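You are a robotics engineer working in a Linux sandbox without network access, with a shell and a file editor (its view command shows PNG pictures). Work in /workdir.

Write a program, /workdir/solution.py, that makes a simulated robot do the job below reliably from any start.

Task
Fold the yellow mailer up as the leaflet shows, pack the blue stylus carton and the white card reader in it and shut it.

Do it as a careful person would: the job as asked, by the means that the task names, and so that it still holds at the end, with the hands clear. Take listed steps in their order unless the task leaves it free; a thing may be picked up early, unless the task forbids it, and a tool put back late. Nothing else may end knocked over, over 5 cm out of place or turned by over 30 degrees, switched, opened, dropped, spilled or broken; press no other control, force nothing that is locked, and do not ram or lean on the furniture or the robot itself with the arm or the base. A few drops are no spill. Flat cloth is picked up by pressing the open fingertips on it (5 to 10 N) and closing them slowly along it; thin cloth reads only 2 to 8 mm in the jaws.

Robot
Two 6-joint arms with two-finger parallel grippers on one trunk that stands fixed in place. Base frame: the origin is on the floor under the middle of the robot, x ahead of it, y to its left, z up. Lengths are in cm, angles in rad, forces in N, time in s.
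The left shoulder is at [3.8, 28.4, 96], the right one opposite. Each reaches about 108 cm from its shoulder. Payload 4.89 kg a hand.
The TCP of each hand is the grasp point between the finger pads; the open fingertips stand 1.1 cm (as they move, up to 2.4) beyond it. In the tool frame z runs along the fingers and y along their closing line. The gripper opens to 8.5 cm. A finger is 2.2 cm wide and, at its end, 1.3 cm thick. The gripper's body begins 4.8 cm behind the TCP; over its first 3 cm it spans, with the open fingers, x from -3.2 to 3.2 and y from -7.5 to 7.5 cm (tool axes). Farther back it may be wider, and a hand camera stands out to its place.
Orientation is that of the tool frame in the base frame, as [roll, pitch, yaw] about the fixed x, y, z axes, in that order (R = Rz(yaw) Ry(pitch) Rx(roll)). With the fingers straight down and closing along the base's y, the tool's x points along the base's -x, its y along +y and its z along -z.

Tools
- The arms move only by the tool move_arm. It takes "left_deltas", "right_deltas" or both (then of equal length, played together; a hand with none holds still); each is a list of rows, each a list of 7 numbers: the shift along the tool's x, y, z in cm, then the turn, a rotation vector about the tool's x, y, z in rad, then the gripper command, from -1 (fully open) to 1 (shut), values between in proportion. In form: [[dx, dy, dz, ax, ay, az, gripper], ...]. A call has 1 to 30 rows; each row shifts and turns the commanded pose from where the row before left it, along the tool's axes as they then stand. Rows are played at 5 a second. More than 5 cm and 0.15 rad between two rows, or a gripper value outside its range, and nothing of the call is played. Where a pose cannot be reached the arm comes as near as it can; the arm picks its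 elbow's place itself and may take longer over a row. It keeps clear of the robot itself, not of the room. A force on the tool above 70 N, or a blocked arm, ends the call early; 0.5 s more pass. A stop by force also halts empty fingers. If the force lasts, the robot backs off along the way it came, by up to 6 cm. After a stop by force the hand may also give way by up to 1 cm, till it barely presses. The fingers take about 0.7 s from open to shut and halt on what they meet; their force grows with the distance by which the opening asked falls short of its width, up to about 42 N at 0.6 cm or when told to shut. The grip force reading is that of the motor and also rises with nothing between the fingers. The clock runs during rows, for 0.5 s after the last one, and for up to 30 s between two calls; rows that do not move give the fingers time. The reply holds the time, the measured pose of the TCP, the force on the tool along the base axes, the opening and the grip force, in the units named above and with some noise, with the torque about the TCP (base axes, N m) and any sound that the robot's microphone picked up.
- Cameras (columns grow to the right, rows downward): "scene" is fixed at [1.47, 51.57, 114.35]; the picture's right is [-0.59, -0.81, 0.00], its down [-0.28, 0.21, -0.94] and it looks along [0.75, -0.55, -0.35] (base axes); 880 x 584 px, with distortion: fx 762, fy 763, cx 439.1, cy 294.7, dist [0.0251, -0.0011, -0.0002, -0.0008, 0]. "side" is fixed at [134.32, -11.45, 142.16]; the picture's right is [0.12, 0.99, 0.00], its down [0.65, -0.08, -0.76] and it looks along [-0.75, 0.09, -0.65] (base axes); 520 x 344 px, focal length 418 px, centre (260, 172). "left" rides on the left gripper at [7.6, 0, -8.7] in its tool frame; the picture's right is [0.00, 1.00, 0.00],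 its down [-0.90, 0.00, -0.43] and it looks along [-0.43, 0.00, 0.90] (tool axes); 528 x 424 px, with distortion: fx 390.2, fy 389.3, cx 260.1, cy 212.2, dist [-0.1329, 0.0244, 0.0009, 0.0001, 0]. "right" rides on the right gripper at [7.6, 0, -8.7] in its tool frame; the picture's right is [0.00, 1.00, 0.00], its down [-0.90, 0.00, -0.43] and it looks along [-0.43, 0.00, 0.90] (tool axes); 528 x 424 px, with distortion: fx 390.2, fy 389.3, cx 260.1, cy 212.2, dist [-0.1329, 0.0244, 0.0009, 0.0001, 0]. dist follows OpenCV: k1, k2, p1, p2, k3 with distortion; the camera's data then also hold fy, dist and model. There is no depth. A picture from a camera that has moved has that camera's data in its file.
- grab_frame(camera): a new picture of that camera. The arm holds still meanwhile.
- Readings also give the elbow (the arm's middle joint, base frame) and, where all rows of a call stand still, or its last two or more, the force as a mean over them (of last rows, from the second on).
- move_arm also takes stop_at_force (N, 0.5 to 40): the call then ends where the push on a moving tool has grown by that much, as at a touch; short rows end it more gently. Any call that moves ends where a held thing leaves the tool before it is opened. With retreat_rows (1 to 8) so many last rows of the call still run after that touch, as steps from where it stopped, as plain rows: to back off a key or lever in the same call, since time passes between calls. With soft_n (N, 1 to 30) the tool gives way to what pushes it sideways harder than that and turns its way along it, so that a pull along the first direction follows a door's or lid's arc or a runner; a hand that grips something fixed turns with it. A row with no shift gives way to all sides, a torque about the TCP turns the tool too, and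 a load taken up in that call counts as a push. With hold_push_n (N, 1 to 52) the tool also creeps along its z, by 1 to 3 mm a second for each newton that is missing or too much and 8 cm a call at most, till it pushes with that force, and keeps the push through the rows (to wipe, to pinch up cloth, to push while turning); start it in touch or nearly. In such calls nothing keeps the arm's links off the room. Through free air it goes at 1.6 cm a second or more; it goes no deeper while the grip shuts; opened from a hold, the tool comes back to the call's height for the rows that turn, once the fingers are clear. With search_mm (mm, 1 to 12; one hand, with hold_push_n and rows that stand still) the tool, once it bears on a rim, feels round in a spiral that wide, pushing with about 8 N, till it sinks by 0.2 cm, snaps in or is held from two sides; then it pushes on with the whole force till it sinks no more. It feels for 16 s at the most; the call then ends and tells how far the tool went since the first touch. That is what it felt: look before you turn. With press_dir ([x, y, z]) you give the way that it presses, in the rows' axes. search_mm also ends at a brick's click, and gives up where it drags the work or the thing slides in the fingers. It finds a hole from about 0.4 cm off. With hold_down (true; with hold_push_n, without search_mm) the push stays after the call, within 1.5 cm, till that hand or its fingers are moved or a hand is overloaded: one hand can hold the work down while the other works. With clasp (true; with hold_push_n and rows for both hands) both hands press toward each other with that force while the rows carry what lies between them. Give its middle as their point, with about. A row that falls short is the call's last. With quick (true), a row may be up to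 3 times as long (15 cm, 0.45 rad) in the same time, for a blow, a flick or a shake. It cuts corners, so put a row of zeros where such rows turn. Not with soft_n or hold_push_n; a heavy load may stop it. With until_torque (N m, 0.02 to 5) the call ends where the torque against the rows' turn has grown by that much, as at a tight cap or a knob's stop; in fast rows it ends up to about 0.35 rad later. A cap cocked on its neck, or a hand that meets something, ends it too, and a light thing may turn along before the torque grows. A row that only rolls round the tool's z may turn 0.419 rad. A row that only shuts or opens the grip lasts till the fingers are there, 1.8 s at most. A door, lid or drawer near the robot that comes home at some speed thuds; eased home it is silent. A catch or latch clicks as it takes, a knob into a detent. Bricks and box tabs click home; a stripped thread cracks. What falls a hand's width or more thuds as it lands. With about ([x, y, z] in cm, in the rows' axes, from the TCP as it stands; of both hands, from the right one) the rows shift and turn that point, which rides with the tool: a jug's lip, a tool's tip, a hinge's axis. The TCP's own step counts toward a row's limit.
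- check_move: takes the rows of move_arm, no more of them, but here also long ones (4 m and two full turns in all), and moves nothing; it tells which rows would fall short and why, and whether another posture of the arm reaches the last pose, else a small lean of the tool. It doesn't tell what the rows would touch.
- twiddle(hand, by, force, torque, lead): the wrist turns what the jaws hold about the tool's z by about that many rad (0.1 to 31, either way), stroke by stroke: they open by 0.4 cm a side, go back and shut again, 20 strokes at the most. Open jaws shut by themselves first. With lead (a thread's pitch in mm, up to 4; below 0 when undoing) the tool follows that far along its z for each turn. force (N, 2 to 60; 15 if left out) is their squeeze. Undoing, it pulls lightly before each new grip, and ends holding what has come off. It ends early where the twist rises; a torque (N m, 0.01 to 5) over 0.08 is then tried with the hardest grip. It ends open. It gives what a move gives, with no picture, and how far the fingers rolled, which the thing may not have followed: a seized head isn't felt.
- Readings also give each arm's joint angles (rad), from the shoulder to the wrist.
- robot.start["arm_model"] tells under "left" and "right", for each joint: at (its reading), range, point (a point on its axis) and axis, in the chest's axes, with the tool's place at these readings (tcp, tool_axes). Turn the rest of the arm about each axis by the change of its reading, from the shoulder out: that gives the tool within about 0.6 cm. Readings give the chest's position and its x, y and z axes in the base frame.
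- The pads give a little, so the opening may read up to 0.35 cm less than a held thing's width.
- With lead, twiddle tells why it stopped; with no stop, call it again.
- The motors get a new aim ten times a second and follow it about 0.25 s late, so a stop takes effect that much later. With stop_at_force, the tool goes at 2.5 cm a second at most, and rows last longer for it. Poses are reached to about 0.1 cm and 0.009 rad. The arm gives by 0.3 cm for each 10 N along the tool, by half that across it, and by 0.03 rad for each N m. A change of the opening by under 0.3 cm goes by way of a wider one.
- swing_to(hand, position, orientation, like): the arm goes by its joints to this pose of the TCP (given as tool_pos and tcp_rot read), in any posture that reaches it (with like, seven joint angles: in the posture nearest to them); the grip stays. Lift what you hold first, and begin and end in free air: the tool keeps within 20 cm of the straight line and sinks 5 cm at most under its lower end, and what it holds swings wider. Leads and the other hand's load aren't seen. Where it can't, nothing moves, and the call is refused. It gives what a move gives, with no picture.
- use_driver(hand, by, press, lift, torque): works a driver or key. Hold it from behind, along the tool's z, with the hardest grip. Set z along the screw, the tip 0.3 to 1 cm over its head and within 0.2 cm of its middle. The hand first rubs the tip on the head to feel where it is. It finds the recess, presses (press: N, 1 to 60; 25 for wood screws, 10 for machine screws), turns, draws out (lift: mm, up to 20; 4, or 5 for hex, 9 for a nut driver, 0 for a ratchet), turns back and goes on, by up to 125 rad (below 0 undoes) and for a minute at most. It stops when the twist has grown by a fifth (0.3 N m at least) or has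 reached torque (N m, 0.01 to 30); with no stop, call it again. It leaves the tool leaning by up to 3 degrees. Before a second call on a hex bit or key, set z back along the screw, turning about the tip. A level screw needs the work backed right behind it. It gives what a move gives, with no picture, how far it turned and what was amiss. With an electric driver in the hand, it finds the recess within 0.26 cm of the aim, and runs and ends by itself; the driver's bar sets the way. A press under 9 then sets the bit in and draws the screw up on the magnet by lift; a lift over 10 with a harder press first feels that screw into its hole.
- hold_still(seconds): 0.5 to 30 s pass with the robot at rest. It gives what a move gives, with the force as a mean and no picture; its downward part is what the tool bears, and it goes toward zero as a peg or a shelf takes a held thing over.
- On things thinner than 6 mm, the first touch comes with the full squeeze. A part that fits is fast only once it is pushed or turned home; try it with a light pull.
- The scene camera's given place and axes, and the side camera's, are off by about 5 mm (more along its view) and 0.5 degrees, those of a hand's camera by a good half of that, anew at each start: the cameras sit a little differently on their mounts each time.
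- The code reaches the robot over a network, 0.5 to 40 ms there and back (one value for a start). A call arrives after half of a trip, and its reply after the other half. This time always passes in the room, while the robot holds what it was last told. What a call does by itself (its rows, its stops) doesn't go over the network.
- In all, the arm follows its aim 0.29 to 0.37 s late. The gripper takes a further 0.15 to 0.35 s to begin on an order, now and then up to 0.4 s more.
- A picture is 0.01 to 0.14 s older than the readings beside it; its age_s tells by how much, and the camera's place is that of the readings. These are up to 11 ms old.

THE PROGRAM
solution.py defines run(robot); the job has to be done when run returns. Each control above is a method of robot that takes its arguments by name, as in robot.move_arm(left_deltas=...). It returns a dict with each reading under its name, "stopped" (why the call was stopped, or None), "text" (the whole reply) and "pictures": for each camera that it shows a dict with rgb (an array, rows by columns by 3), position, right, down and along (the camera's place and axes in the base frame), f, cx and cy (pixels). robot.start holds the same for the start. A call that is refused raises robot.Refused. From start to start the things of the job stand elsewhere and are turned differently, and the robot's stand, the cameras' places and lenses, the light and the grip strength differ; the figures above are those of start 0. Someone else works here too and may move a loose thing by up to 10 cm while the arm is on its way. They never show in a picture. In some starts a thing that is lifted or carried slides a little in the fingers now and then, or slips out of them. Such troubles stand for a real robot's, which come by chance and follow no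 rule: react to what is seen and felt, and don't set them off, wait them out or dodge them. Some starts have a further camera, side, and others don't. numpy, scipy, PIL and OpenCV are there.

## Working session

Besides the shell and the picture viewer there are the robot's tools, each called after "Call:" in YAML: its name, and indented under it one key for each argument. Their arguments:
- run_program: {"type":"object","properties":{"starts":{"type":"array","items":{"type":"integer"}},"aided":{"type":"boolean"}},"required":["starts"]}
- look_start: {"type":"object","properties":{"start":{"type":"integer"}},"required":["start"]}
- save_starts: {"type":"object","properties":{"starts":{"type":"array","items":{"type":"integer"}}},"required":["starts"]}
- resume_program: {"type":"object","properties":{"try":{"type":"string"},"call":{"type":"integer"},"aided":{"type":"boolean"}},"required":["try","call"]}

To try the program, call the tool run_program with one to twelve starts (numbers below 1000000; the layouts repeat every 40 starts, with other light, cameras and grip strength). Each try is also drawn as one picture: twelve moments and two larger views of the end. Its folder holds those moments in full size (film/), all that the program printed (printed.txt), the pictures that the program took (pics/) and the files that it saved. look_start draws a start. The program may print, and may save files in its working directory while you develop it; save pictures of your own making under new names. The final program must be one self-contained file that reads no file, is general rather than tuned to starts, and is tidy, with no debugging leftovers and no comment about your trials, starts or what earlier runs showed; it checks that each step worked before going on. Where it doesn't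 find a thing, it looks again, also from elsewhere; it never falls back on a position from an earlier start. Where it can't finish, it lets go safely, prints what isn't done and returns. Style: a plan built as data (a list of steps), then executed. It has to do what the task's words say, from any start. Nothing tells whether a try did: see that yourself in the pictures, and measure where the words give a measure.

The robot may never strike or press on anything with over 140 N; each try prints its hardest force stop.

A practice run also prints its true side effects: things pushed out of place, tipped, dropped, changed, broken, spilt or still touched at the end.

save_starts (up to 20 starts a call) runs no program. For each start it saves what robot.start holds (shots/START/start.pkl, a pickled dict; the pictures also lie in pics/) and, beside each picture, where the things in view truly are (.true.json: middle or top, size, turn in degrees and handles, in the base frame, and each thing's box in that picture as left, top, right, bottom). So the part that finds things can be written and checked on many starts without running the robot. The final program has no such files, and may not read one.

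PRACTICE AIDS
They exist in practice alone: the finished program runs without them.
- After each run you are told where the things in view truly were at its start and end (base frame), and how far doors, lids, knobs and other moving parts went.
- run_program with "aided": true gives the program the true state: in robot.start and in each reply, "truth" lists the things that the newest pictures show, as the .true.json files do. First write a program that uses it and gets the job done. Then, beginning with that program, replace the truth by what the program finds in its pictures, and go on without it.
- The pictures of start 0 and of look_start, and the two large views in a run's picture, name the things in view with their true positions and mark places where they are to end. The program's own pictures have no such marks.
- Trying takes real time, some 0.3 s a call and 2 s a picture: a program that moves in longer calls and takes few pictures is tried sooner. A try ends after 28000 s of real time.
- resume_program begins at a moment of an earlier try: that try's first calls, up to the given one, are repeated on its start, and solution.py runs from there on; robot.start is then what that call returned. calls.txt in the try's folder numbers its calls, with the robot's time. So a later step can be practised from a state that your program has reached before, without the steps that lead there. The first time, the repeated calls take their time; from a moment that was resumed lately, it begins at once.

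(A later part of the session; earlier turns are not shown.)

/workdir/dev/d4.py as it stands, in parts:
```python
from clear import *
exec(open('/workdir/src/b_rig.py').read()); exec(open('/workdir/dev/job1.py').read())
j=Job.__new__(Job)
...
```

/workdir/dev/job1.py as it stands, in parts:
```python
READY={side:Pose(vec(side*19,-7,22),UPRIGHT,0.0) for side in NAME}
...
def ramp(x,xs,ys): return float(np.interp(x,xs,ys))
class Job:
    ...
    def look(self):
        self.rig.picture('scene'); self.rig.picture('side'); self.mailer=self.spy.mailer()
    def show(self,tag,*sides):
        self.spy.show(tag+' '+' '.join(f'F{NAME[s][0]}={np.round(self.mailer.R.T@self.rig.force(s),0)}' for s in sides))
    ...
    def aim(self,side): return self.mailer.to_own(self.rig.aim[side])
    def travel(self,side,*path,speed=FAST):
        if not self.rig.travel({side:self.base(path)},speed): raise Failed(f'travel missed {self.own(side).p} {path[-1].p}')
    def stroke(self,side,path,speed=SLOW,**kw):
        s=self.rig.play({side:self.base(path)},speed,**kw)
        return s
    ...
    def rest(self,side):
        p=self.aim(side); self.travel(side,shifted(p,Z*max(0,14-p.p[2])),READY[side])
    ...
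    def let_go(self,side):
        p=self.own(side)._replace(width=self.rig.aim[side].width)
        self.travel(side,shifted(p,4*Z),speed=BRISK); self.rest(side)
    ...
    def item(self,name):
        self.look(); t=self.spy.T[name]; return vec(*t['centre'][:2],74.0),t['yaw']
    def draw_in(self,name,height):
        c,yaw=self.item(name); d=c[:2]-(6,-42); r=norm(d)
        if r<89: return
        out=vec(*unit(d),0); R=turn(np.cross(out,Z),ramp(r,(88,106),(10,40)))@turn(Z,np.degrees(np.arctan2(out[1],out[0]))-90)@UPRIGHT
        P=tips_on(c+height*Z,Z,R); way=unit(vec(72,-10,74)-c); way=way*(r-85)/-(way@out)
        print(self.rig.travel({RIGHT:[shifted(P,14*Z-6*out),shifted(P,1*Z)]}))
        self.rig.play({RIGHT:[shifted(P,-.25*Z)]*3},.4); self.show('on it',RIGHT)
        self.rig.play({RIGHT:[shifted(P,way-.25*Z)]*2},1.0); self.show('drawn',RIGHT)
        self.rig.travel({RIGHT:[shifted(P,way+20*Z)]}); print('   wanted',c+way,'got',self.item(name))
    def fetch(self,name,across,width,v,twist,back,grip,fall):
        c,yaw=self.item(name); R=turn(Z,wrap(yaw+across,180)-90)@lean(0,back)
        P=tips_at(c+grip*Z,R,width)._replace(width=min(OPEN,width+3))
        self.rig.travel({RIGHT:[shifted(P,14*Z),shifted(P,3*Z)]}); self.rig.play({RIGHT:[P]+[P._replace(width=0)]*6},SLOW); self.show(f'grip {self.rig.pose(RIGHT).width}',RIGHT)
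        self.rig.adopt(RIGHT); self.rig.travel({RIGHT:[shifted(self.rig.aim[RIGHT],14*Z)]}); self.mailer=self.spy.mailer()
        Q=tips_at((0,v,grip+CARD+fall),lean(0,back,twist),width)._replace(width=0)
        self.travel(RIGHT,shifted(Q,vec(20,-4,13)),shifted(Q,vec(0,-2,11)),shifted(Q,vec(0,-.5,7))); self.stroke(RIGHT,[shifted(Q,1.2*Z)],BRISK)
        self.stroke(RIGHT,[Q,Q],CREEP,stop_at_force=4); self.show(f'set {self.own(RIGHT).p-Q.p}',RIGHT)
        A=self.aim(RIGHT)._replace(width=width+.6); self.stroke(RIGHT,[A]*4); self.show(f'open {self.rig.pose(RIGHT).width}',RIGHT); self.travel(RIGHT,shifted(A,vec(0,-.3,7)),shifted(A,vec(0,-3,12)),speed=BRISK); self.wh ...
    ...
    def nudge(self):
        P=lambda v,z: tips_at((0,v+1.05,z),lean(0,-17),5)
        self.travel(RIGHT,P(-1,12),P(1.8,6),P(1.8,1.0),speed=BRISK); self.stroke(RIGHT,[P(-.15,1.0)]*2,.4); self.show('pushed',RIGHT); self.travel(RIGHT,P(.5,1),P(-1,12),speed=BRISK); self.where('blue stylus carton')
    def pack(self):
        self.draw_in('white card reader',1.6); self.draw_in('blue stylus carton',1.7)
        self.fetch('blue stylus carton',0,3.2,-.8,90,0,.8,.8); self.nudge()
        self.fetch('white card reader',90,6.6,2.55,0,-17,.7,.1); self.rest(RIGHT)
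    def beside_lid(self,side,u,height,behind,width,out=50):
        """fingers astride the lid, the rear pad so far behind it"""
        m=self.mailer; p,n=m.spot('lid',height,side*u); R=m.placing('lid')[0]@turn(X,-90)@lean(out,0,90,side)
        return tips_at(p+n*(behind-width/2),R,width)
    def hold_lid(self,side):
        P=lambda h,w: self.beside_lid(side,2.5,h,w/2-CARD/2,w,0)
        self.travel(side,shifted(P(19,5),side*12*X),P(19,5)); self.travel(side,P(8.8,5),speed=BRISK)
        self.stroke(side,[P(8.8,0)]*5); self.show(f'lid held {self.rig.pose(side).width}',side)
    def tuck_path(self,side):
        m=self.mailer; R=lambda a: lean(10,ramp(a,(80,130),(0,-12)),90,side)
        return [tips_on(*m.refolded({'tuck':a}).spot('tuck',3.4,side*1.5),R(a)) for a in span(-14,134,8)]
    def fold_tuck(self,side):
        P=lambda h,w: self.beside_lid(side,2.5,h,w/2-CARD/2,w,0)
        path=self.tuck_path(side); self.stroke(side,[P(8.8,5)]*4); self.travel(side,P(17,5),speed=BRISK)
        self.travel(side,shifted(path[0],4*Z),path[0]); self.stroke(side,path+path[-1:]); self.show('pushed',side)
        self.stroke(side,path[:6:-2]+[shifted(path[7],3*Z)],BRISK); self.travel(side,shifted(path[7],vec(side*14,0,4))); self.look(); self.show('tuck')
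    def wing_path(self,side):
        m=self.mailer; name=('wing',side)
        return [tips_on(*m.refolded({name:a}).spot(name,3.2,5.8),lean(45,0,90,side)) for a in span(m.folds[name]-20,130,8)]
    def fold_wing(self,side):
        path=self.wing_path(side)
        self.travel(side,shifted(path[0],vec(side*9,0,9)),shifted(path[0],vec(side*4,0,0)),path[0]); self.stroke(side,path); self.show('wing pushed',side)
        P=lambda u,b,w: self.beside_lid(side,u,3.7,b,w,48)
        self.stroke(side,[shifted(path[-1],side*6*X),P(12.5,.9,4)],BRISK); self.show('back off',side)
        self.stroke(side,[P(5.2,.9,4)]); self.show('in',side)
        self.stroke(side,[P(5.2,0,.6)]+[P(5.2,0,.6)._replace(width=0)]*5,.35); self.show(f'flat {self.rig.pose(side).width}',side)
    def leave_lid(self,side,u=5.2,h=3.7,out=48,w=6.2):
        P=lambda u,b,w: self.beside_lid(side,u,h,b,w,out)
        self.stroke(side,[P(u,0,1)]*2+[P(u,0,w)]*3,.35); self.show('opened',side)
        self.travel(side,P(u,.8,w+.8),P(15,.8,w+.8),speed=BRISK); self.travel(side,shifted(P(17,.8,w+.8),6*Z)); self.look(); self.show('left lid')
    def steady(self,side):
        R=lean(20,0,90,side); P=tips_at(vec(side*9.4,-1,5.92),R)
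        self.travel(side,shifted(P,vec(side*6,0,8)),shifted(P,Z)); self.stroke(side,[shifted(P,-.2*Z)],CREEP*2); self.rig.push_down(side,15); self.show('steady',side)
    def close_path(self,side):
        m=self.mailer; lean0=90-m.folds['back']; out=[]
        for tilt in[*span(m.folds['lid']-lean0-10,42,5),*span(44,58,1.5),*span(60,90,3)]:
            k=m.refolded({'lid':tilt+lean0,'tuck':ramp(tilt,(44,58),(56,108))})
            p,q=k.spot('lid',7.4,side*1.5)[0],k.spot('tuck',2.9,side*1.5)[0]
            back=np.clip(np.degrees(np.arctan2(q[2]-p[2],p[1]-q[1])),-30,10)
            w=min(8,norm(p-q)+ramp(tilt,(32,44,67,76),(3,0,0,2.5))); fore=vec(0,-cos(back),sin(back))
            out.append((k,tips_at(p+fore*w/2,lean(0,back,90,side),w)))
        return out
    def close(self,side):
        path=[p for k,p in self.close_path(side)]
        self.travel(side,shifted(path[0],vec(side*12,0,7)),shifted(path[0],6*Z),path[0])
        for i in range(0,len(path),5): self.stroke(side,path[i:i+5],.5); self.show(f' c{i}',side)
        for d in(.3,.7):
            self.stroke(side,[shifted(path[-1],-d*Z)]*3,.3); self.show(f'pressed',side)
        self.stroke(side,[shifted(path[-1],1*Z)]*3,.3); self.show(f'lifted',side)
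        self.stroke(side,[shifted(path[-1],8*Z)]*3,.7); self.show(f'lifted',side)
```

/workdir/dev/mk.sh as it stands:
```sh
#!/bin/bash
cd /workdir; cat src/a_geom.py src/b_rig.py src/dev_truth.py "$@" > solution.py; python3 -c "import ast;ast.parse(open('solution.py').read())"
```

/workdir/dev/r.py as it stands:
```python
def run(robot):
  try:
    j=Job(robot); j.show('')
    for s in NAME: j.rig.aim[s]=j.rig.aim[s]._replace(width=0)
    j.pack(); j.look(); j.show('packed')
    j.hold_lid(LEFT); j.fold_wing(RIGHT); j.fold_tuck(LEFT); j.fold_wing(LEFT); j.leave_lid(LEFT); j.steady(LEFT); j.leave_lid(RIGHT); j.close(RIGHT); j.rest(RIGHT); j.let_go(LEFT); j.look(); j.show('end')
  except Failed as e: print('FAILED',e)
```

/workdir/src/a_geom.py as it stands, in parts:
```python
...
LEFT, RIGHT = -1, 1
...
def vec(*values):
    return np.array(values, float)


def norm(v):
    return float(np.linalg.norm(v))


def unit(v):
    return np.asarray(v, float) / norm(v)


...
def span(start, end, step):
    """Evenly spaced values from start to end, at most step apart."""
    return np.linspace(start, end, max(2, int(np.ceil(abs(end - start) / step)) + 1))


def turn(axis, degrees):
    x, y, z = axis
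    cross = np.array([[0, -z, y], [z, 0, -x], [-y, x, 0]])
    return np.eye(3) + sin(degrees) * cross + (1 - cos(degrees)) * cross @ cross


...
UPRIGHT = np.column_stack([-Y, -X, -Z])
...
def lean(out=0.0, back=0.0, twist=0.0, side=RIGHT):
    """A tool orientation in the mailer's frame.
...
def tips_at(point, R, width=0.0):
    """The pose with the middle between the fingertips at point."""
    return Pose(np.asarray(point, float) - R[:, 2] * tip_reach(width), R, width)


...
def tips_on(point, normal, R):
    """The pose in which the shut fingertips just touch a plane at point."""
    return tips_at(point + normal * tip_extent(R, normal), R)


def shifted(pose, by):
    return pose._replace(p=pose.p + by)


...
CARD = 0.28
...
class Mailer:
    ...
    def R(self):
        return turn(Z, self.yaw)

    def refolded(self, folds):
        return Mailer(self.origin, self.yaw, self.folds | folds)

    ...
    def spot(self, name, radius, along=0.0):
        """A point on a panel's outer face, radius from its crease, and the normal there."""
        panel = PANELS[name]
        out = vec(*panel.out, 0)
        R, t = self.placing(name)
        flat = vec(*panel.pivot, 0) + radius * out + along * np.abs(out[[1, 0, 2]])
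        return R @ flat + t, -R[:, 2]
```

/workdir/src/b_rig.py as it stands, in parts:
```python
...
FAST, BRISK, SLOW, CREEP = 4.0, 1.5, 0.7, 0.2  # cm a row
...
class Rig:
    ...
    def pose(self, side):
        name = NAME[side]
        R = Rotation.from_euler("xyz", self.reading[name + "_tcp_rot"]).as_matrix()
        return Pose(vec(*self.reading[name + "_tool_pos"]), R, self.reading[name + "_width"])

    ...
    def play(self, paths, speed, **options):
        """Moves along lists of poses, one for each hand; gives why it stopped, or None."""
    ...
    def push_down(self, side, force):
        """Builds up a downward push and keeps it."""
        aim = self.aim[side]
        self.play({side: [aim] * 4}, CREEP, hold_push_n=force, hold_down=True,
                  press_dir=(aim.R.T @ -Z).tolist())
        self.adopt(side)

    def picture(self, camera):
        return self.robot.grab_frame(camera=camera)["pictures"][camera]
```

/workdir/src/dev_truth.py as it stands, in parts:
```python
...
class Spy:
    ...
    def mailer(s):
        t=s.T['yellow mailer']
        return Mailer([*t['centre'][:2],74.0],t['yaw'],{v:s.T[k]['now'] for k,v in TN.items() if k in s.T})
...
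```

Call:
resume_program:
  try: "runs/028_start5"
  call: 193
  aided: true

```text
start 5: the program ran to its end; ended at 523 s after 47 calls; force stops 0; side effects: none; picture: runs/030_start5/film.png
truly, at the start (base frame, cm): yellow mailer middle [63.9, 6.0, 74.1], turned -26.0 degrees; blue stylus carton middle [102.6, -7.3, 74.8], turned -114.0 degrees; yellow mailer inside top [64.1, 6.3, 74.3], turned -26.0 degrees; white card reader middle [87.1, 9.8, 74.8], turned -92.0 degrees; yellow mailer right front ear middle [70.0, -5.9, 74.1], turned to -0.0 degrees (shut 90.0, open 0.0); yellow mailer front wall middle [60.4, -1.2, 74.1], turned to 0.0 degrees (shut 90.0, open 0.0); yellow mailer right outer wall middle [74.4, 0.8, 74.1], turned to -0.0 degrees (shut 90.0, open 0.0); yellow mailer right wall top middle [77.3, -0.7, 74.1], turned to -0.0 degrees (shut 90.0, open 0.0); yellow mailer right inner wall middle [80.2, -2.0, 74.1], turned to -0.0 degrees (shut 90.0, open 0.0); yellow mailer left lid wing middle [62.1, 24.6, 74.1], turned to 0.0 degrees (shut 90.0, open 0.0); yellow mailer tuck flap middle [74.2, 27.0, 74.1], turned to -0.0 degrees (shut 90.0, open 0.0); yellow mailer left front ear middle [50.8, 3.6, 74.1], turned to -0.0 degrees (shut 90.0, open 0.0); yellow mailer lid middle [70.9, 20.3, 74.1], turned to -0.0 degrees (shut 90.0, open 0.0); magnifying glass middle [66.5, -56.6, 82.9], turned -131.0 degrees; yellow mailer left back ear middle [57.7, 17.8, 74.1], turned to 0.0 degrees (shut 90.0, open 0.0); yellow mailer right back ear middle [77.0, 8.3, 74.1], turned to 0.0 degrees (shut 90.0, open 0.0)
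truly, at the end (base frame, cm): yellow mailer middle [57.3, 11.2, 74.1], turned -63.0 degrees; blue stylus carton middle [58.6, 10.5, 75.1], turned -65.0 degrees; yellow mailer inside top [57.7, 11.3, 74.3], turned -63.0 degrees; white card reader middle [60.3, 12.5, 76.5], turned -63.0 degrees; yellow mailer tuck flap middle [62.7, 13.9, 92.3], turned to 20.6 degrees (shut 90.0, open 0.0); yellow mailer lid middle [62.7, 13.9, 84.9], turned to -3.5 degrees (shut 90.0, open 0.0); yellow mailer right lid wing middle [67.2, 5.2, 84.9], turned to -0.4 degrees (shut 90.0, open 0.0); yellow mailer left lid wing middle [58.2, 22.7, 84.9], turned to 0.1 degrees (shut 90.0, open 0.0); yellow mailer right wall top middle [61.3, 3.6, 80.0], turned to 89.4 degrees (shut 90.0, open 0.0); yellow mailer left wall top middle [53.4, 18.7, 80.0], turned to 84.4 degrees (shut 90.0, open 0.0); yellow mailer front wall middle [52.6, 8.7, 77.0], turned to 86.1 degrees (shut 90.0, open 0.0); yellow mailer back wall middle [62.0, 13.6, 77.1], turned to 86.8 degrees (shut 90.0, open 0.0); yellow mailer right inner wall middle [61.1, 3.9, 77.1], turned to 89.8 degrees (shut 90.0, open 0.0); yellow mailer left inner wall middle [53.6, 18.4, 77.2], turned to 94.8 degrees (shut 90.0, open 0.0); yellow mailer right front ear middle [58.5, 2.2, 77.1], turned to 89.4 degrees (shut 90.0, open 0.0); yellow mailer right outer wall middle [61.4, 3.3, 77.1], turned to 89.5 degrees (shut 90.0, open 0.0)
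truly, parts that move: yellow mailer right front ear turns from 90 (shut) to 0 (open) degrees: -0 at the start, -0 to 89.4 on the way, 89.4 at the end; yellow mailer front wall turns from 90 (shut) to 0 (open) degrees: 0 at the start, 0 to 86.1 on the way, 86.1 at the end; yellow mailer right outer wall turns from 90 (shut) to 0 (open) degrees: -0 at the start, -0 to 89.5 on the way, 89.5 at the end; yellow mailer right wall top turns from 90 (shut) to 0 (open) degrees: -0 at the start, -0 to 89.9 on the way, 89.4 at the end; yellow mailer right inner wall turns from 90 (shut) to 0 (open) degrees: -0 at the start, -0 to 89.8 on the way, 89.8 at the end; yellow mailer left lid wing turns from 90 (shut) to 0 (open) degrees: 0 at the start, 0 to 0.2 on the way, 0.1 at the end; yellow mailer tuck flap turns from 90 (shut) to 0 (open) degrees: -0 at the start, -0 to 20.6 on the way, 20.6 at the end; yellow mailer left front ear turns from 90 (shut) to 0 (open) degrees: -0 at the start, -0 to 89.4 on the way, 89.4 at the end
#2   tuck=16 feL=89 beL=89 outerL=90 topL=85 innerL=95 feR=89 outerR=90 topR=90 innerR=89 @ 60.7 12.1 74.1 -87.0 0
True
#6 on it Fr=[ 0. -0.  4.] front=86 back=84 beR=89
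#7 drawn Fr=[-1.  0.  3.] 
   wanted [81.19 -2.31 74.  ] got (array([81.2, -2.5, 74. ]), -57.0)
True
#14 on it Fr=[-0. -2.  3.] 
#15 drawn Fr=[-0.  3.  7.] 
   wanted [84.43 -8.9  74.  ] got (array([85.5, -8.8, 74. ]), -116.0)
#22 grip 3.15 Fr=[ 0. -0. -0.] 
#26 set [-0.2   0.08 -0.03] Fr=[ 0. -1. -0.] 
#27 open 3.82 Fr=[0. 0. 1.] 
#30 blue stylus carton [-0.24 -0.69  0.  ] 0 z 75.1  
#32 pushed Fr=[-0. -0.  1.] 
#35 blue stylus carton [-0.32 -2.29  0.  ] 2 z 75.1  
#39 grip 6.63 Fr=[-0. -0. -1.] lid=-4 tuck=21 @ 57.3 11.2 74.1 -63.0 0
#43 set [0.17 0.05 1.57] Fr=[-0. -0.  2.] back=87
#44 open 7.19 Fr=[0. 0. 0.] 
#47 white card reader [0.2  3.26 0.  ] 0 z 76.5  
FAILED white card reader
```

```bash
cd /workdir; python3 - <<'E'
s=open('dev/job1.py').read()
a=s.index("    def draw_in"); b=s.index("    def fetch")
s=s[:a]+"""    def draw_in(self,name,height,other=None):
        c,yaw=self.item(name); shoulder=vec(6,-42,74); r=norm(c-shoulder); wing=self.mailer.origin+self.mailer.R@vec(12.5,6,0)
        good=lambda p,spare: norm(p-shoulder)<89-spare and norm(p-wing)>21+spare
        if good(c,0): return
        def cost(p): return norm(p-c)+(0 if other is None else 5*max(0,12-min(norm(q-other) for q in np.linspace(c,p,12)[4:])))
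        goal=min((vec(x,y,74) for x in range(72,96) for y in range(-24,0) if good(vec(x,y,74),2) and x+y>60),key=cost)
        out=unit(c-shoulder); R=turn(np.cross(out,Z),ramp(r,(88,106),(0,40)))@turn(Z,np.degrees(np.arctan2(out[1],out[0]))-90)@UPRIGHT
        P=tips_on(c+height*Z,Z,R); way=goal-c
        self.rig.travel({RIGHT:[shifted(P,22*Z-8*out),shifted(P,10*Z-3*out),shifted(P,1*Z)]})
        self.rig.play({RIGHT:[shifted(P,-.25*Z)]*3+[shifted(P,way-.25*Z)]*2},1.0); self.show('drawn',RIGHT)
        self.rig.travel({RIGHT:[shifted(P,way+20*Z)]}); print('   wanted',c+way,'got',self.item(name))
"""+s[b:]
s=s.replace("self.draw_in('white card reader',1.6); self.draw_in('blue stylus carton',1.7)","self.draw_in('blue stylus carton',1.7,self.item('white card reader')[0])")
s=s.replace("        self.fetch('white card reader',90","        self.travel(RIGHT,shifted(READY[RIGHT],vec(5,8,4))); self.draw_in('white card reader',1.6); self.fetch('white card reader',90").replace("P(-.15,1.0)]*2","P(.3,1.0)]*2").replace("P(.5,1),P(-1,12)","P(1,1),P(-1,12)")
open('dev/job1.py','w').write(s)
E
dev/mk.sh dev/job1.py dev/r.py
```

```text
(no output)
```

Call:
resume_program:
  try: "runs/028_start5"
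  call: 193
  aided: true

```text
start 5: the program ran to its end; ended at 647 s after 102 calls; force stops 0; side effects: none; picture: runs/031_start5/film.png
truly, at the start (base frame, cm): yellow mailer middle [63.9, 6.0, 74.1], turned -26.0 degrees; blue stylus carton middle [102.6, -7.3, 74.8], turned -114.0 degrees; yellow mailer inside top [64.1, 6.3, 74.3], turned -26.0 degrees; white card reader middle [87.1, 9.8, 74.8], turned -92.0 degrees; yellow mailer right front ear middle [70.0, -5.9, 74.1], turned to -0.0 degrees (shut 90.0, open 0.0); yellow mailer front wall middle [60.4, -1.2, 74.1], turned to 0.0 degrees (shut 90.0, open 0.0); yellow mailer right outer wall middle [74.4, 0.8, 74.1], turned to -0.0 degrees (shut 90.0, open 0.0); yellow mailer right wall top middle [77.3, -0.7, 74.1], turned to -0.0 degrees (shut 90.0, open 0.0); yellow mailer right inner wall middle [80.2, -2.0, 74.1], turned to -0.0 degrees (shut 90.0, open 0.0); yellow mailer left lid wing middle [62.1, 24.6, 74.1], turned to 0.0 degrees (shut 90.0, open 0.0); yellow mailer tuck flap middle [74.2, 27.0, 74.1], turned to -0.0 degrees (shut 90.0, open 0.0); yellow mailer left front ear middle [50.8, 3.6, 74.1], turned to -0.0 degrees (shut 90.0, open 0.0); yellow mailer lid middle [70.9, 20.3, 74.1], turned to -0.0 degrees (shut 90.0, open 0.0); magnifying glass middle [66.5, -56.6, 82.9], turned -131.0 degrees; yellow mailer left back ear middle [57.7, 17.8, 74.1], turned to 0.0 degrees (shut 90.0, open 0.0); yellow mailer right back ear middle [77.0, 8.3, 74.1], turned to 0.0 degrees (shut 90.0, open 0.0)
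truly, at the end (base frame, cm): yellow mailer middle [61.1, 9.0, 74.1], turned -94.0 degrees; blue stylus carton middle [59.0, 8.9, 75.1], turned -97.0 degrees; yellow mailer inside top [61.5, 9.0, 74.3], turned -94.0 degrees; white card reader middle [63.5, 8.7, 75.1], turned -94.0 degrees; yellow mailer right lid wing middle [61.1, 1.8, 82.9], turned to 103.2 degrees (shut 90.0, open 0.0); yellow mailer tuck flap middle [57.8, 9.3, 88.3], turned to 51.0 degrees (shut 90.0, open 0.0); yellow mailer right wall top middle [60.5, 0.5, 80.0], turned to 88.6 degrees (shut 90.0, open 0.0); yellow mailer right front ear middle [57.4, 0.7, 77.1], turned to 89.4 degrees (shut 90.0, open 0.0); yellow mailer right outer wall middle [60.5, 0.2, 77.1], turned to 89.5 degrees (shut 90.0, open 0.0); yellow mailer right inner wall middle [60.6, 0.9, 77.1], turned to 90.7 degrees (shut 90.0, open 0.0); yellow mailer left lid wing middle [62.0, 16.3, 82.9], turned to 101.4 degrees (shut 90.0, open 0.0); yellow mailer lid middle [63.2, 8.9, 84.0], turned to 33.8 degrees (shut 90.0, open 0.0); yellow mailer left wall top middle [61.6, 17.6, 80.0], turned to 84.4 degrees (shut 90.0, open 0.0); yellow mailer left front ear middle [58.5, 17.7, 77.1], turned to 89.4 degrees (shut 90.0, open 0.0); yellow mailer left outer wall middle [61.6, 17.9, 77.1], turned to 89.5 degrees (shut 90.0, open 0.0); yellow mailer left inner wall middle [61.6, 17.2, 77.2], turned to 94.9 degrees (shut 90.0, open 0.0)
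truly, parts that move: yellow mailer right front ear turns from 90 (shut) to 0 (open) degrees: -0 at the start, -0 to 89.4 on the way, 89.4 at the end; yellow mailer front wall turns from 90 (shut) to 0 (open) degrees: 0 at the start, 0 to 86.1 on the way, 86 at the end; yellow mailer right outer wall turns from 90 (shut) to 0 (open) degrees: -0 at the start, -0 to 89.5 on the way, 89.5 at the end; yellow mailer right wall top turns from 90 (shut) to 0 (open) degrees: -0 at the start, -0 to 89.9 on the way, 88.6 at the end; yellow mailer right inner wall turns from 90 (shut) to 0 (open) degrees: -0 at the start, -0 to 90.7 on the way, 90.7 at the end; yellow mailer left lid wing turns from 90 (shut) to 0 (open) degrees: 0 at the start, -0.8 to 172 on the way, 101.4 at the end; yellow mailer tuck flap turns from 90 (shut) to 0 (open) degrees: -0 at the start, -0 to 127.1 on the way, 51 at the end; yellow mailer left front ear turns from 90 (shut) to 0 (open) degrees: -0 at the start, -0 to 89.4 on the way, 89.4 at the end
#2   tuck=16 feL=89 beL=89 outerL=90 topL=85 innerL=95 feR=89 outerR=90 topR=90 innerR=89 @ 60.7 12.1 74.1 -87.0 0
#8 drawn Fr=[-1.  1.  4.] front=86 back=84 beR=89
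   wanted [ 88. -13.  74.] got (array([ 89.8, -12.6,  74. ]), -114.0)
#15 grip 3.16 Fr=[0. 0. 1.] 
#19 set [0.16 0.01 0.08] Fr=[-0.  0. -0.] 
#20 open 3.82 Fr=[-0.  1. -1.] 
#23 blue stylus carton [ 0.36 -0.82  0.  ] 0 z 75.1  
#25 pushed Fr=[0. 0. 0.] 
#28 blue stylus carton [ 0.31 -1.82  0.  ] -2 z 75.1  
#33 drawn Fr=[-2. -1.  8.] 
   wanted [ 88. -13.  74.] got (array([ 87.9, -13. ,  74. ]), -56.0)
#40 grip 6.6 Fr=[-0.  0.  3.] 
#44 set [ 0.08 -0.03  0.02] Fr=[-0.  1. -1.] 
#45 open 7.19 Fr=[ 0. -0.  0.] 
#48 white card reader [0.13 2.5  0.  ] 0 z 75.1  
#51 packed  
#54 lid held 0.33 Fl=[ 1. -1.  2.] tuck=2
#56 wing pushed Fr=[ 3. -0.  0.] wingR=126
#57 back off Fr=[-0. -0.  0.] wingR=63
#58 in Fr=[ 1. -0. -0.] wingR=135
#59 flat 0.71 Fr=[-2. -2.  0.] wingR=172
#63 pushed Fl=[-1. -0.  6.] tuck=127
#67 tuck  tuck=66
#69 wing pushed Fl=[-2. -0. -0.] wingL=134
#70 back off Fl=[ 0.  0. -0.] wingL=67 @ 60.9 12.2 74.2 -89.0 0
#71 in Fl=[-1. -0. -0.] wingL=140
#72 flat 0.75 Fl=[ 1. -4.  0.] wingL=172
#73 opened Fl=[ 0. -0. -0.] wingL=102
#77 left lid  
#80 steady Fl=[-0. -5. 15.] 
#81 opened Fr=[ 0. -1. -0.] wingR=104
#85 left lid  
#87  c0 Fr=[-0.  1.  0.] back=86 lid=5
#88  c5 Fr=[0. 2. 2.] back=91 lid=19
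#89  c10 Fr=[-1. 10. 12.] lid=23 tuck=78
#90  c15 Fr=[ 1.  6. 13.] lid=31 tuck=91
#91  c20 Fr=[ 1.  6. 12.] lid=39 tuck=104
#92  c25 Fr=[ 1.  8. 11.] lid=58 tuck=75
#93  c30 Fr=[ 3. -5. 19.] lid=70 tuck=59
#94 pressed Fr=[ 4. -4. 16.] lid=75 tuck=54
#95 pressed Fr=[ 3. -3. 16.] lid=80 tuck=49
#96 lifted Fr=[ 1.  7. 13.] lid=65 tuck=65
   ! 97 stopped in row 9 (right hand): the held thing left the tool; the commanded pose is now the measured one
#97 lifted Fr=[-1. -0.  0.] lid=41 @ 59.5 11.9 74.1 -95.0 0
#102 end  lid=34 tuck=51 @ 61.1 9.0 74.1 -94.0 0
```

```bash
cd /workdir; ls runs/031_start5/film; grep -n "" runs/031_start5/calls.txt | sed -n '270,296p' | tr '\n' ';'
```

```text
00_446s.png
01_447s.png
02_447s.png
03_459s.png
04_492s.png
05_506s.png
06_506s.png
07_529s.png
08_569s.png
09_609s.png
10_643s.png
11_647s.png
270:270 596.9 s grab_frame;271:271 599.4 s move_arm;272:272 600.7 s move_arm;273:273 602.2 s move_arm;274:274 605.3 s move_arm;275:275 608.0 s move_arm;276:276 609.5 s move_arm;277:277 609.5 s grab_frame;278:278 609.5 s grab_frame;279:279 613.0 s move_arm;280:280 615.7 s move_arm;281:281 618.4 s move_arm;282:282 620.3 s move_arm;283:283 622.8 s move_arm;284:284 625.2 s move_arm;285:285 628.2 s move_arm;286:286 630.1 s move_arm;287:287 631.6 s move_arm;288:288 633.1 s move_arm;289:289 635.4 s move_arm;290:290 637.6 s move_arm;291:291 641.3 s move_arm;292:292 642.8 s move_arm;293:293 646.7 s move_arm;294:294 646.7 s grab_frame;295:295 646.8 s grab_frame;
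```

View /workdir/runs/031_start5/film.png

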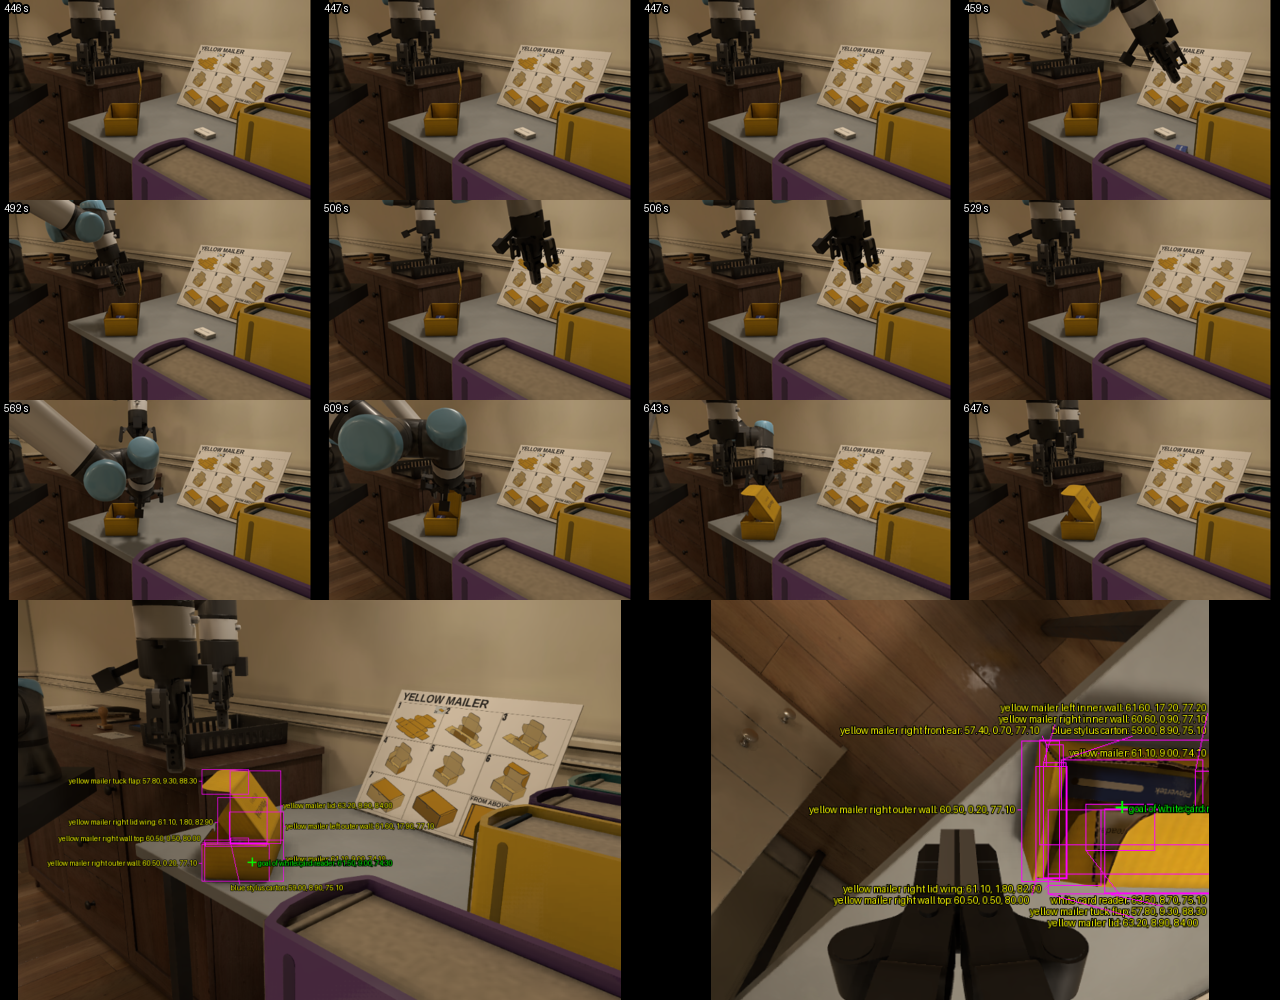

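```bash
cd /workdir
python3 - <<'E'
s=open('dev/job1.py').read()
s=s.replace("R=lean(20,0,90,side); P=tips_at(vec(side*9.4,-1,5.92),R)","R=lean(17,0,90,side); P=tips_at(vec(side*9.4,-.3,5.95),R,6.5)").replace("self.rig.push_down(side,15); self.show('steady'","self.rig.push_down(side,30); self.show('steady'")
s=s.replace("m=self.mailer; lean0=90-m.folds['back']; out=[]","m=self.mailer; out=[]").replace("span(m.folds['lid']-lean0-10,42,5)","span(m.folds['lid']+m.folds['back']-100,42,5)")
s=s.replace("k=m.refolded({'lid':tilt+lean0,'tuck':ramp(tilt,(44,58),(56,108))})","wall=ramp(tilt,(0,20),(m.folds['back'],90)); k=m.refolded({'back':wall,'lid':tilt+90-wall,'tuck':ramp(tilt,(43,57),(56,112))})")
s=s.replace("self.show(f' c{i}',side)","self.rig.picture('side'); self.show(f' c{i}',side)")
open('dev/job1.py','w').write(s)
E
cat > dev/r.py <<'E'
def run(robot):
  try:
    j=Job(robot); j.show('')
    j.rig.aim[RIGHT]=j.rig.aim[RIGHT]._replace(width=0)
    j.steady(LEFT); j.leave_lid(RIGHT); j.close(RIGHT); j.travel(RIGHT,shifted(j.aim(RIGHT),8*Z)); j.rest(RIGHT); j.let_go(LEFT); j.look(); j.show('end')
  except Failed as e: print('FAILED',e)
E
dev/mk.sh dev/job1.py dev/r.py
```

```text
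(no output)
```

Call:
resume_program:
  try: "runs/031_start5"
  call: 270
  aided: true

```text
start 5: the program ran to its end; ended at 651 s after 36 calls; force stops 0; side effects: none; picture: runs/032_start5/film.png
truly, at the start (base frame, cm): yellow mailer middle [63.9, 6.0, 74.1], turned -26.0 degrees; blue stylus carton middle [102.6, -7.3, 74.8], turned -114.0 degrees; yellow mailer inside top [64.1, 6.3, 74.3], turned -26.0 degrees; white card reader middle [87.1, 9.8, 74.8], turned -92.0 degrees; yellow mailer right front ear middle [70.0, -5.9, 74.1], turned to -0.0 degrees (shut 90.0, open 0.0); yellow mailer front wall middle [60.4, -1.2, 74.1], turned to 0.0 degrees (shut 90.0, open 0.0); yellow mailer right outer wall middle [74.4, 0.8, 74.1], turned to -0.0 degrees (shut 90.0, open 0.0); yellow mailer right wall top middle [77.3, -0.7, 74.1], turned to -0.0 degrees (shut 90.0, open 0.0); yellow mailer right inner wall middle [80.2, -2.0, 74.1], turned to -0.0 degrees (shut 90.0, open 0.0); yellow mailer left lid wing middle [62.1, 24.6, 74.1], turned to 0.0 degrees (shut 90.0, open 0.0); yellow mailer tuck flap middle [74.2, 27.0, 74.1], turned to -0.0 degrees (shut 90.0, open 0.0); yellow mailer left front ear middle [50.8, 3.6, 74.1], turned to -0.0 degrees (shut 90.0, open 0.0); yellow mailer lid middle [70.9, 20.3, 74.1], turned to -0.0 degrees (shut 90.0, open 0.0); magnifying glass middle [66.5, -56.6, 82.9], turned -131.0 degrees; yellow mailer left back ear middle [57.7, 17.8, 74.1], turned to 0.0 degrees (shut 90.0, open 0.0); yellow mailer right back ear middle [77.0, 8.3, 74.1], turned to 0.0 degrees (shut 90.0, open 0.0)
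truly, at the end (base frame, cm): yellow mailer middle [61.0, 12.2, 74.1], turned -90.0 degrees; blue stylus carton middle [59.1, 12.3, 75.1], turned -92.0 degrees; yellow mailer inside top [61.4, 12.2, 74.3], turned -90.0 degrees; yellow mailer right wall top middle [61.0, 3.7, 80.0], turned to 89.0 degrees (shut 90.0, open 0.0); yellow mailer left wall top middle [61.0, 20.8, 80.0], turned to 84.5 degrees (shut 90.0, open 0.0); yellow mailer right front ear middle [57.8, 3.7, 77.1], turned to 89.4 degrees (shut 90.0, open 0.0); yellow mailer left front ear middle [57.7, 20.7, 77.1], turned to 89.4 degrees (shut 90.0, open 0.0); yellow mailer left lid wing middle [60.8, 19.5, 78.5], turned to 100.9 degrees (shut 90.0, open 0.0); yellow mailer right lid wing middle [60.9, 5.4, 78.6], turned to 112.6 degrees (shut 90.0, open 0.0); yellow mailer right outer wall middle [61.0, 3.4, 77.1], turned to 89.5 degrees (shut 90.0, open 0.0); yellow mailer left outer wall middle [61.0, 21.1, 77.1], turned to 89.5 degrees (shut 90.0, open 0.0); yellow mailer left inner wall middle [61.0, 20.4, 77.2], turned to 94.8 degrees (shut 90.0, open 0.0); yellow mailer lid middle [61.1, 12.2, 80.5], turned to 83.0 degrees (shut 90.0, open 0.0); yellow mailer tuck flap middle [56.1, 12.2, 78.5], turned to 93.6 degrees (shut 90.0, open 0.0); yellow mailer front wall middle [55.5, 12.2, 77.0], turned to 83.5 degrees (shut 90.0, open 0.0); yellow mailer back wall middle [66.1, 12.3, 77.1], turned to 90.4 degrees (shut 90.0, open 0.0)
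truly, parts that move: yellow mailer right front ear turns from 90 (shut) to 0 (open) degrees: -0 at the start, -0 to 89.4 on the way, 89.4 at the end; yellow mailer front wall turns from 90 (shut) to 0 (open) degrees: 0 at the start, 0 to 86.1 on the way, 83.5 at the end; yellow mailer right outer wall turns from 90 (shut) to 0 (open) degrees: -0 at the start, -0 to 89.5 on the way, 89.5 at the end; yellow mailer right wall top turns from 90 (shut) to 0 (open) degrees: -0 at the start, -0 to 89.9 on the way, 89 at the end; yellow mailer right inner wall turns from 90 (shut) to 0 (open) degrees: -0 at the start, -0 to 90.3 on the way, 90.3 at the end; yellow mailer left lid wing turns from 90 (shut) to 0 (open) degrees: 0 at the start, -0.8 to 172 on the way, 100.9 at the end; yellow mailer tuck flap turns from 90 (shut) to 0 (open) degrees: -0 at the start, -0 to 127 on the way, 93.6 at the end; yellow mailer left front ear turns from 90 (shut) to 0 (open) degrees: -0 at the start, -0 to 90 on the way, 89.4 at the end
#2   front=86 back=84 tuck=65 beL=89 outerL=90 topL=84 wingL=102 feR=89 beR=89 outerR=90 topR=90 innerR=90 wingR=172 @ 60.9 12.3 74.2 -89.0 0
#5 steady Fl=[-0. -4. 28.] feL=90 innerL=95
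#6 opened Fr=[-1.  1.  0.] wingR=104
#10 left lid  
#13  c0 Fr=[0. 1. 1.] back=88 lid=5
#15  c5 Fr=[1. 4. 0.] back=91 lid=24
#17  c10 Fr=[-0. -0.  2.] lid=42
#19  c15 Fr=[ 1. -1.  1.] lid=49 tuck=90
#21  c20 Fr=[-1. -1.  2.] lid=57 tuck=109
#23  c25 Fr=[1. 2. 4.] front=84 lid=70 tuck=99
#25  c30 Fr=[-1. -2. 13.] lid=81 tuck=96
#26 pressed Fr=[ 4. -2. 16.] wingR=107
#27 pressed Fr=[ 2. -1. 20.] lid=84 tuck=93 wingR=111
#28 lifted Fr=[-0. -0. -0.] wingR=114
#29 lifted Fr=[ 0.  1. -0.] 
   ! 32 stopped in row 4 (left hand): the held thing left the tool; the commanded pose is now the measured one
#36 end
```

```bash
cd /workdir
python3 - <<'E'
s=open('dev/job1.py').read()
a=s.index("    def hold_lid"); b=s.index("    def tuck_path")
s=s[:a]+"""    def hold_lid(self,side):
        P=lambda u,w: self.beside_lid(side,u,1.9,w/2-CARD/2,w,70)
        self.travel(side,shifted(P(20,4),8*Z),P(15,4)); self.travel(side,P(6.5,4),speed=BRISK)
        self.stroke(side,[P(6.5,0)]*5); self.show(f'lid held {self.rig.pose(side).width}',side)
    def free_lid(self,side):
        P=lambda u,w: self.beside_lid(side,u,1.9,w/2-CARD/2,w,70)
        self.stroke(side,[P(6.5,4)]*4); self.travel(side,P(16,4),shifted(P(18,4),4*Z),speed=BRISK); self.look(); self.show('freed')
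"""+s[b:]
s=s.replace("""        P=lambda h,w: self.beside_lid(side,2.5,h,w/2-CARD/2,w,0)
        path=self.tuck_path(side); self.stroke(side,[P(8.8,5)]*4); self.travel(side,P(17,5),speed=BRISK)
        self.travel(side,shifted(path[0],4*Z),path[0])""","""        path=self.tuck_path(side)
        self.travel(side,shifted(path[0],vec(side*14,0,5)),shifted(path[0],4*Z),path[0])""").replace("span(-14,134,8)","span(-8,138,8)")
s=s.replace("""self.stroke(side,[P(5.2,0,.6)]+[P(5.2,0,.6)._replace(width=0)]*5,.35)""","""self.stroke(side,[P(5.2,0,1.3)]*5,.35)""").replace("[P(u,0,1)]*2+[P(u,0,w)]*3","[P(u,0,w)]*3").replace("spot(name,3.2,5.8)","spot(name,3.4,5.0)")
open('dev/job1.py','w').write(s)
E
cat > dev/r.py <<'E'
def run(robot):
  try:
    j=Job(robot); j.show('')
    j.hold_lid(RIGHT); j.fold_tuck(LEFT); j.fold_wing(LEFT); j.leave_lid(LEFT); j.steady(LEFT); j.free_lid(RIGHT); j.fold_wing(RIGHT); j.leave_lid(RIGHT); j.close(RIGHT); j.travel(RIGHT,shifted(j.aim(RIGHT),8*Z)); j.rest(RIGHT); j.let_go(LEFT); j.look(); j.show('end')
  except Failed as e: print('FAILED',e)
E
dev/mk.sh dev/job1.py dev/r.py
```

```text
(no output)
```

Call:
resume_program:
  try: "runs/031_start5"
  call: 244
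  aided: true

```text
start 5: the program ran to its end; ended at 533 s after 3 calls; force stops 1, the hardest at 87 N; side effects: none; picture: runs/033_start5/film.png
truly, at the start (base frame, cm): yellow mailer middle [63.9, 6.0, 74.1], turned -26.0 degrees; blue stylus carton middle [102.6, -7.3, 74.8], turned -114.0 degrees; yellow mailer inside top [64.1, 6.3, 74.3], turned -26.0 degrees; white card reader middle [87.1, 9.8, 74.8], turned -92.0 degrees; yellow mailer right front ear middle [70.0, -5.9, 74.1], turned to -0.0 degrees (shut 90.0, open 0.0); yellow mailer front wall middle [60.4, -1.2, 74.1], turned to 0.0 degrees (shut 90.0, open 0.0); yellow mailer right outer wall middle [74.4, 0.8, 74.1], turned to -0.0 degrees (shut 90.0, open 0.0); yellow mailer right wall top middle [77.3, -0.7, 74.1], turned to -0.0 degrees (shut 90.0, open 0.0); yellow mailer right inner wall middle [80.2, -2.0, 74.1], turned to -0.0 degrees (shut 90.0, open 0.0); yellow mailer left lid wing middle [62.1, 24.6, 74.1], turned to 0.0 degrees (shut 90.0, open 0.0); yellow mailer tuck flap middle [74.2, 27.0, 74.1], turned to -0.0 degrees (shut 90.0, open 0.0); yellow mailer left front ear middle [50.8, 3.6, 74.1], turned to -0.0 degrees (shut 90.0, open 0.0); yellow mailer lid middle [70.9, 20.3, 74.1], turned to -0.0 degrees (shut 90.0, open 0.0); magnifying glass middle [66.5, -56.6, 82.9], turned -131.0 degrees; yellow mailer left back ear middle [57.7, 17.8, 74.1], turned to 0.0 degrees (shut 90.0, open 0.0); yellow mailer right back ear middle [77.0, 8.3, 74.1], turned to 0.0 degrees (shut 90.0, open 0.0)
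truly, at the end (base frame, cm): yellow mailer middle [60.7, 12.1, 74.1], turned -87.0 degrees; yellow mailer inside top [61.1, 12.1, 74.3], turned -87.0 degrees; yellow mailer right lid wing middle [67.4, 2.7, 84.9], turned to 0.1 degrees (shut 90.0, open 0.0); yellow mailer right back ear middle [64.3, 3.8, 77.1], turned to 89.4 degrees (shut 90.0, open 0.0); yellow mailer right outer wall middle [61.1, 3.3, 77.1], turned to 89.5 degrees (shut 90.0, open 0.0); yellow mailer right wall top middle [61.1, 3.6, 80.0], turned to 89.9 degrees (shut 90.0, open 0.0); yellow mailer left lid wing middle [66.3, 22.3, 84.9], turned to 0.2 degrees (shut 90.0, open 0.0); yellow mailer left wall top middle [60.2, 20.6, 80.0], turned to 84.6 degrees (shut 90.0, open 0.0); yellow mailer left front ear middle [57.1, 20.5, 77.1], turned to 89.4 degrees (shut 90.0, open 0.0); yellow mailer back wall middle [66.1, 12.4, 77.1], turned to 84.0 degrees (shut 90.0, open 0.0); yellow mailer left outer wall middle [60.2, 21.0, 77.1], turned to 89.5 degrees (shut 90.0, open 0.0); yellow mailer lid middle [66.8, 12.5, 84.9], turned to 1.1 degrees (shut 90.0, open 0.0); yellow mailer left inner wall middle [60.2, 20.3, 77.2], turned to 94.6 degrees (shut 90.0, open 0.0); yellow mailer tuck flap middle [66.8, 12.5, 92.3], turned to 16.1 degrees (shut 90.0, open 0.0); yellow mailer front wall middle [55.3, 11.8, 77.0], turned to 86.1 degrees (shut 90.0, open 0.0); leaflet middle [102.7, 29.3, 87.3], turned -49.0 degrees
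truly, parts that move: yellow mailer right front ear turns from 90 (shut) to 0 (open) degrees: -0 at the start, -0 to 89.4 on the way, 89.4 at the end; yellow mailer front wall turns from 90 (shut) to 0 (open) degrees: 0 at the start, 0 to 86.1 on the way, 86.1 at the end; yellow mailer right outer wall turns from 90 (shut) to 0 (open) degrees: -0 at the start, -0 to 89.5 on the way, 89.5 at the end; yellow mailer right wall top turns from 90 (shut) to 0 (open) degrees: -0 at the start, -0 to 89.9 on the way, 89.9 at the end; yellow mailer right inner wall turns from 90 (shut) to 0 (open) degrees: -0 at the start, -0 to 89.4 on the way, 89.4 at the end; yellow mailer left lid wing turns from 90 (shut) to 0 (open) degrees: 0 at the start, 0 to 0.2 on the way, 0.2 at the end; yellow mailer tuck flap turns from 90 (shut) to 0 (open) degrees: -0 at the start, -0 to 16.1 on the way, 16.1 at the end; yellow mailer left front ear turns from 90 (shut) to 0 (open) degrees: -0 at the start, -0 to 89.4 on the way, 89.4 at the end
#2   tuck=16 feL=89 beL=89 outerL=90 topL=85 innerL=95 feR=89 beR=89 outerR=90 topR=90 innerR=89 @ 60.7 12.1 74.1 -87.0 0
   ! 3 stops so far: 1, the hardest at 87 N
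   ! 3 stopped in row 16 (right hand): the force on the tool passed its limit at 87 N (the readings are from after the stop); the commanded pose is now the measured one
FAILED travel missed [20.49 14.01  5.37] [17.12 13.62  0.14]
```

```bash
cd /workdir; sed -i "s/    j=Job(robot); j.show('')/    j=Job(robot); j.spy.T.setdefault('back wall',{'now':84}); j.spy.T.setdefault('front wall',{'now':86}); j.mailer=j.spy.mailer(); j.show('')/" dev/r.py; dev/mk.sh dev/job1.py dev/r.py
```

```text
(no output)
```

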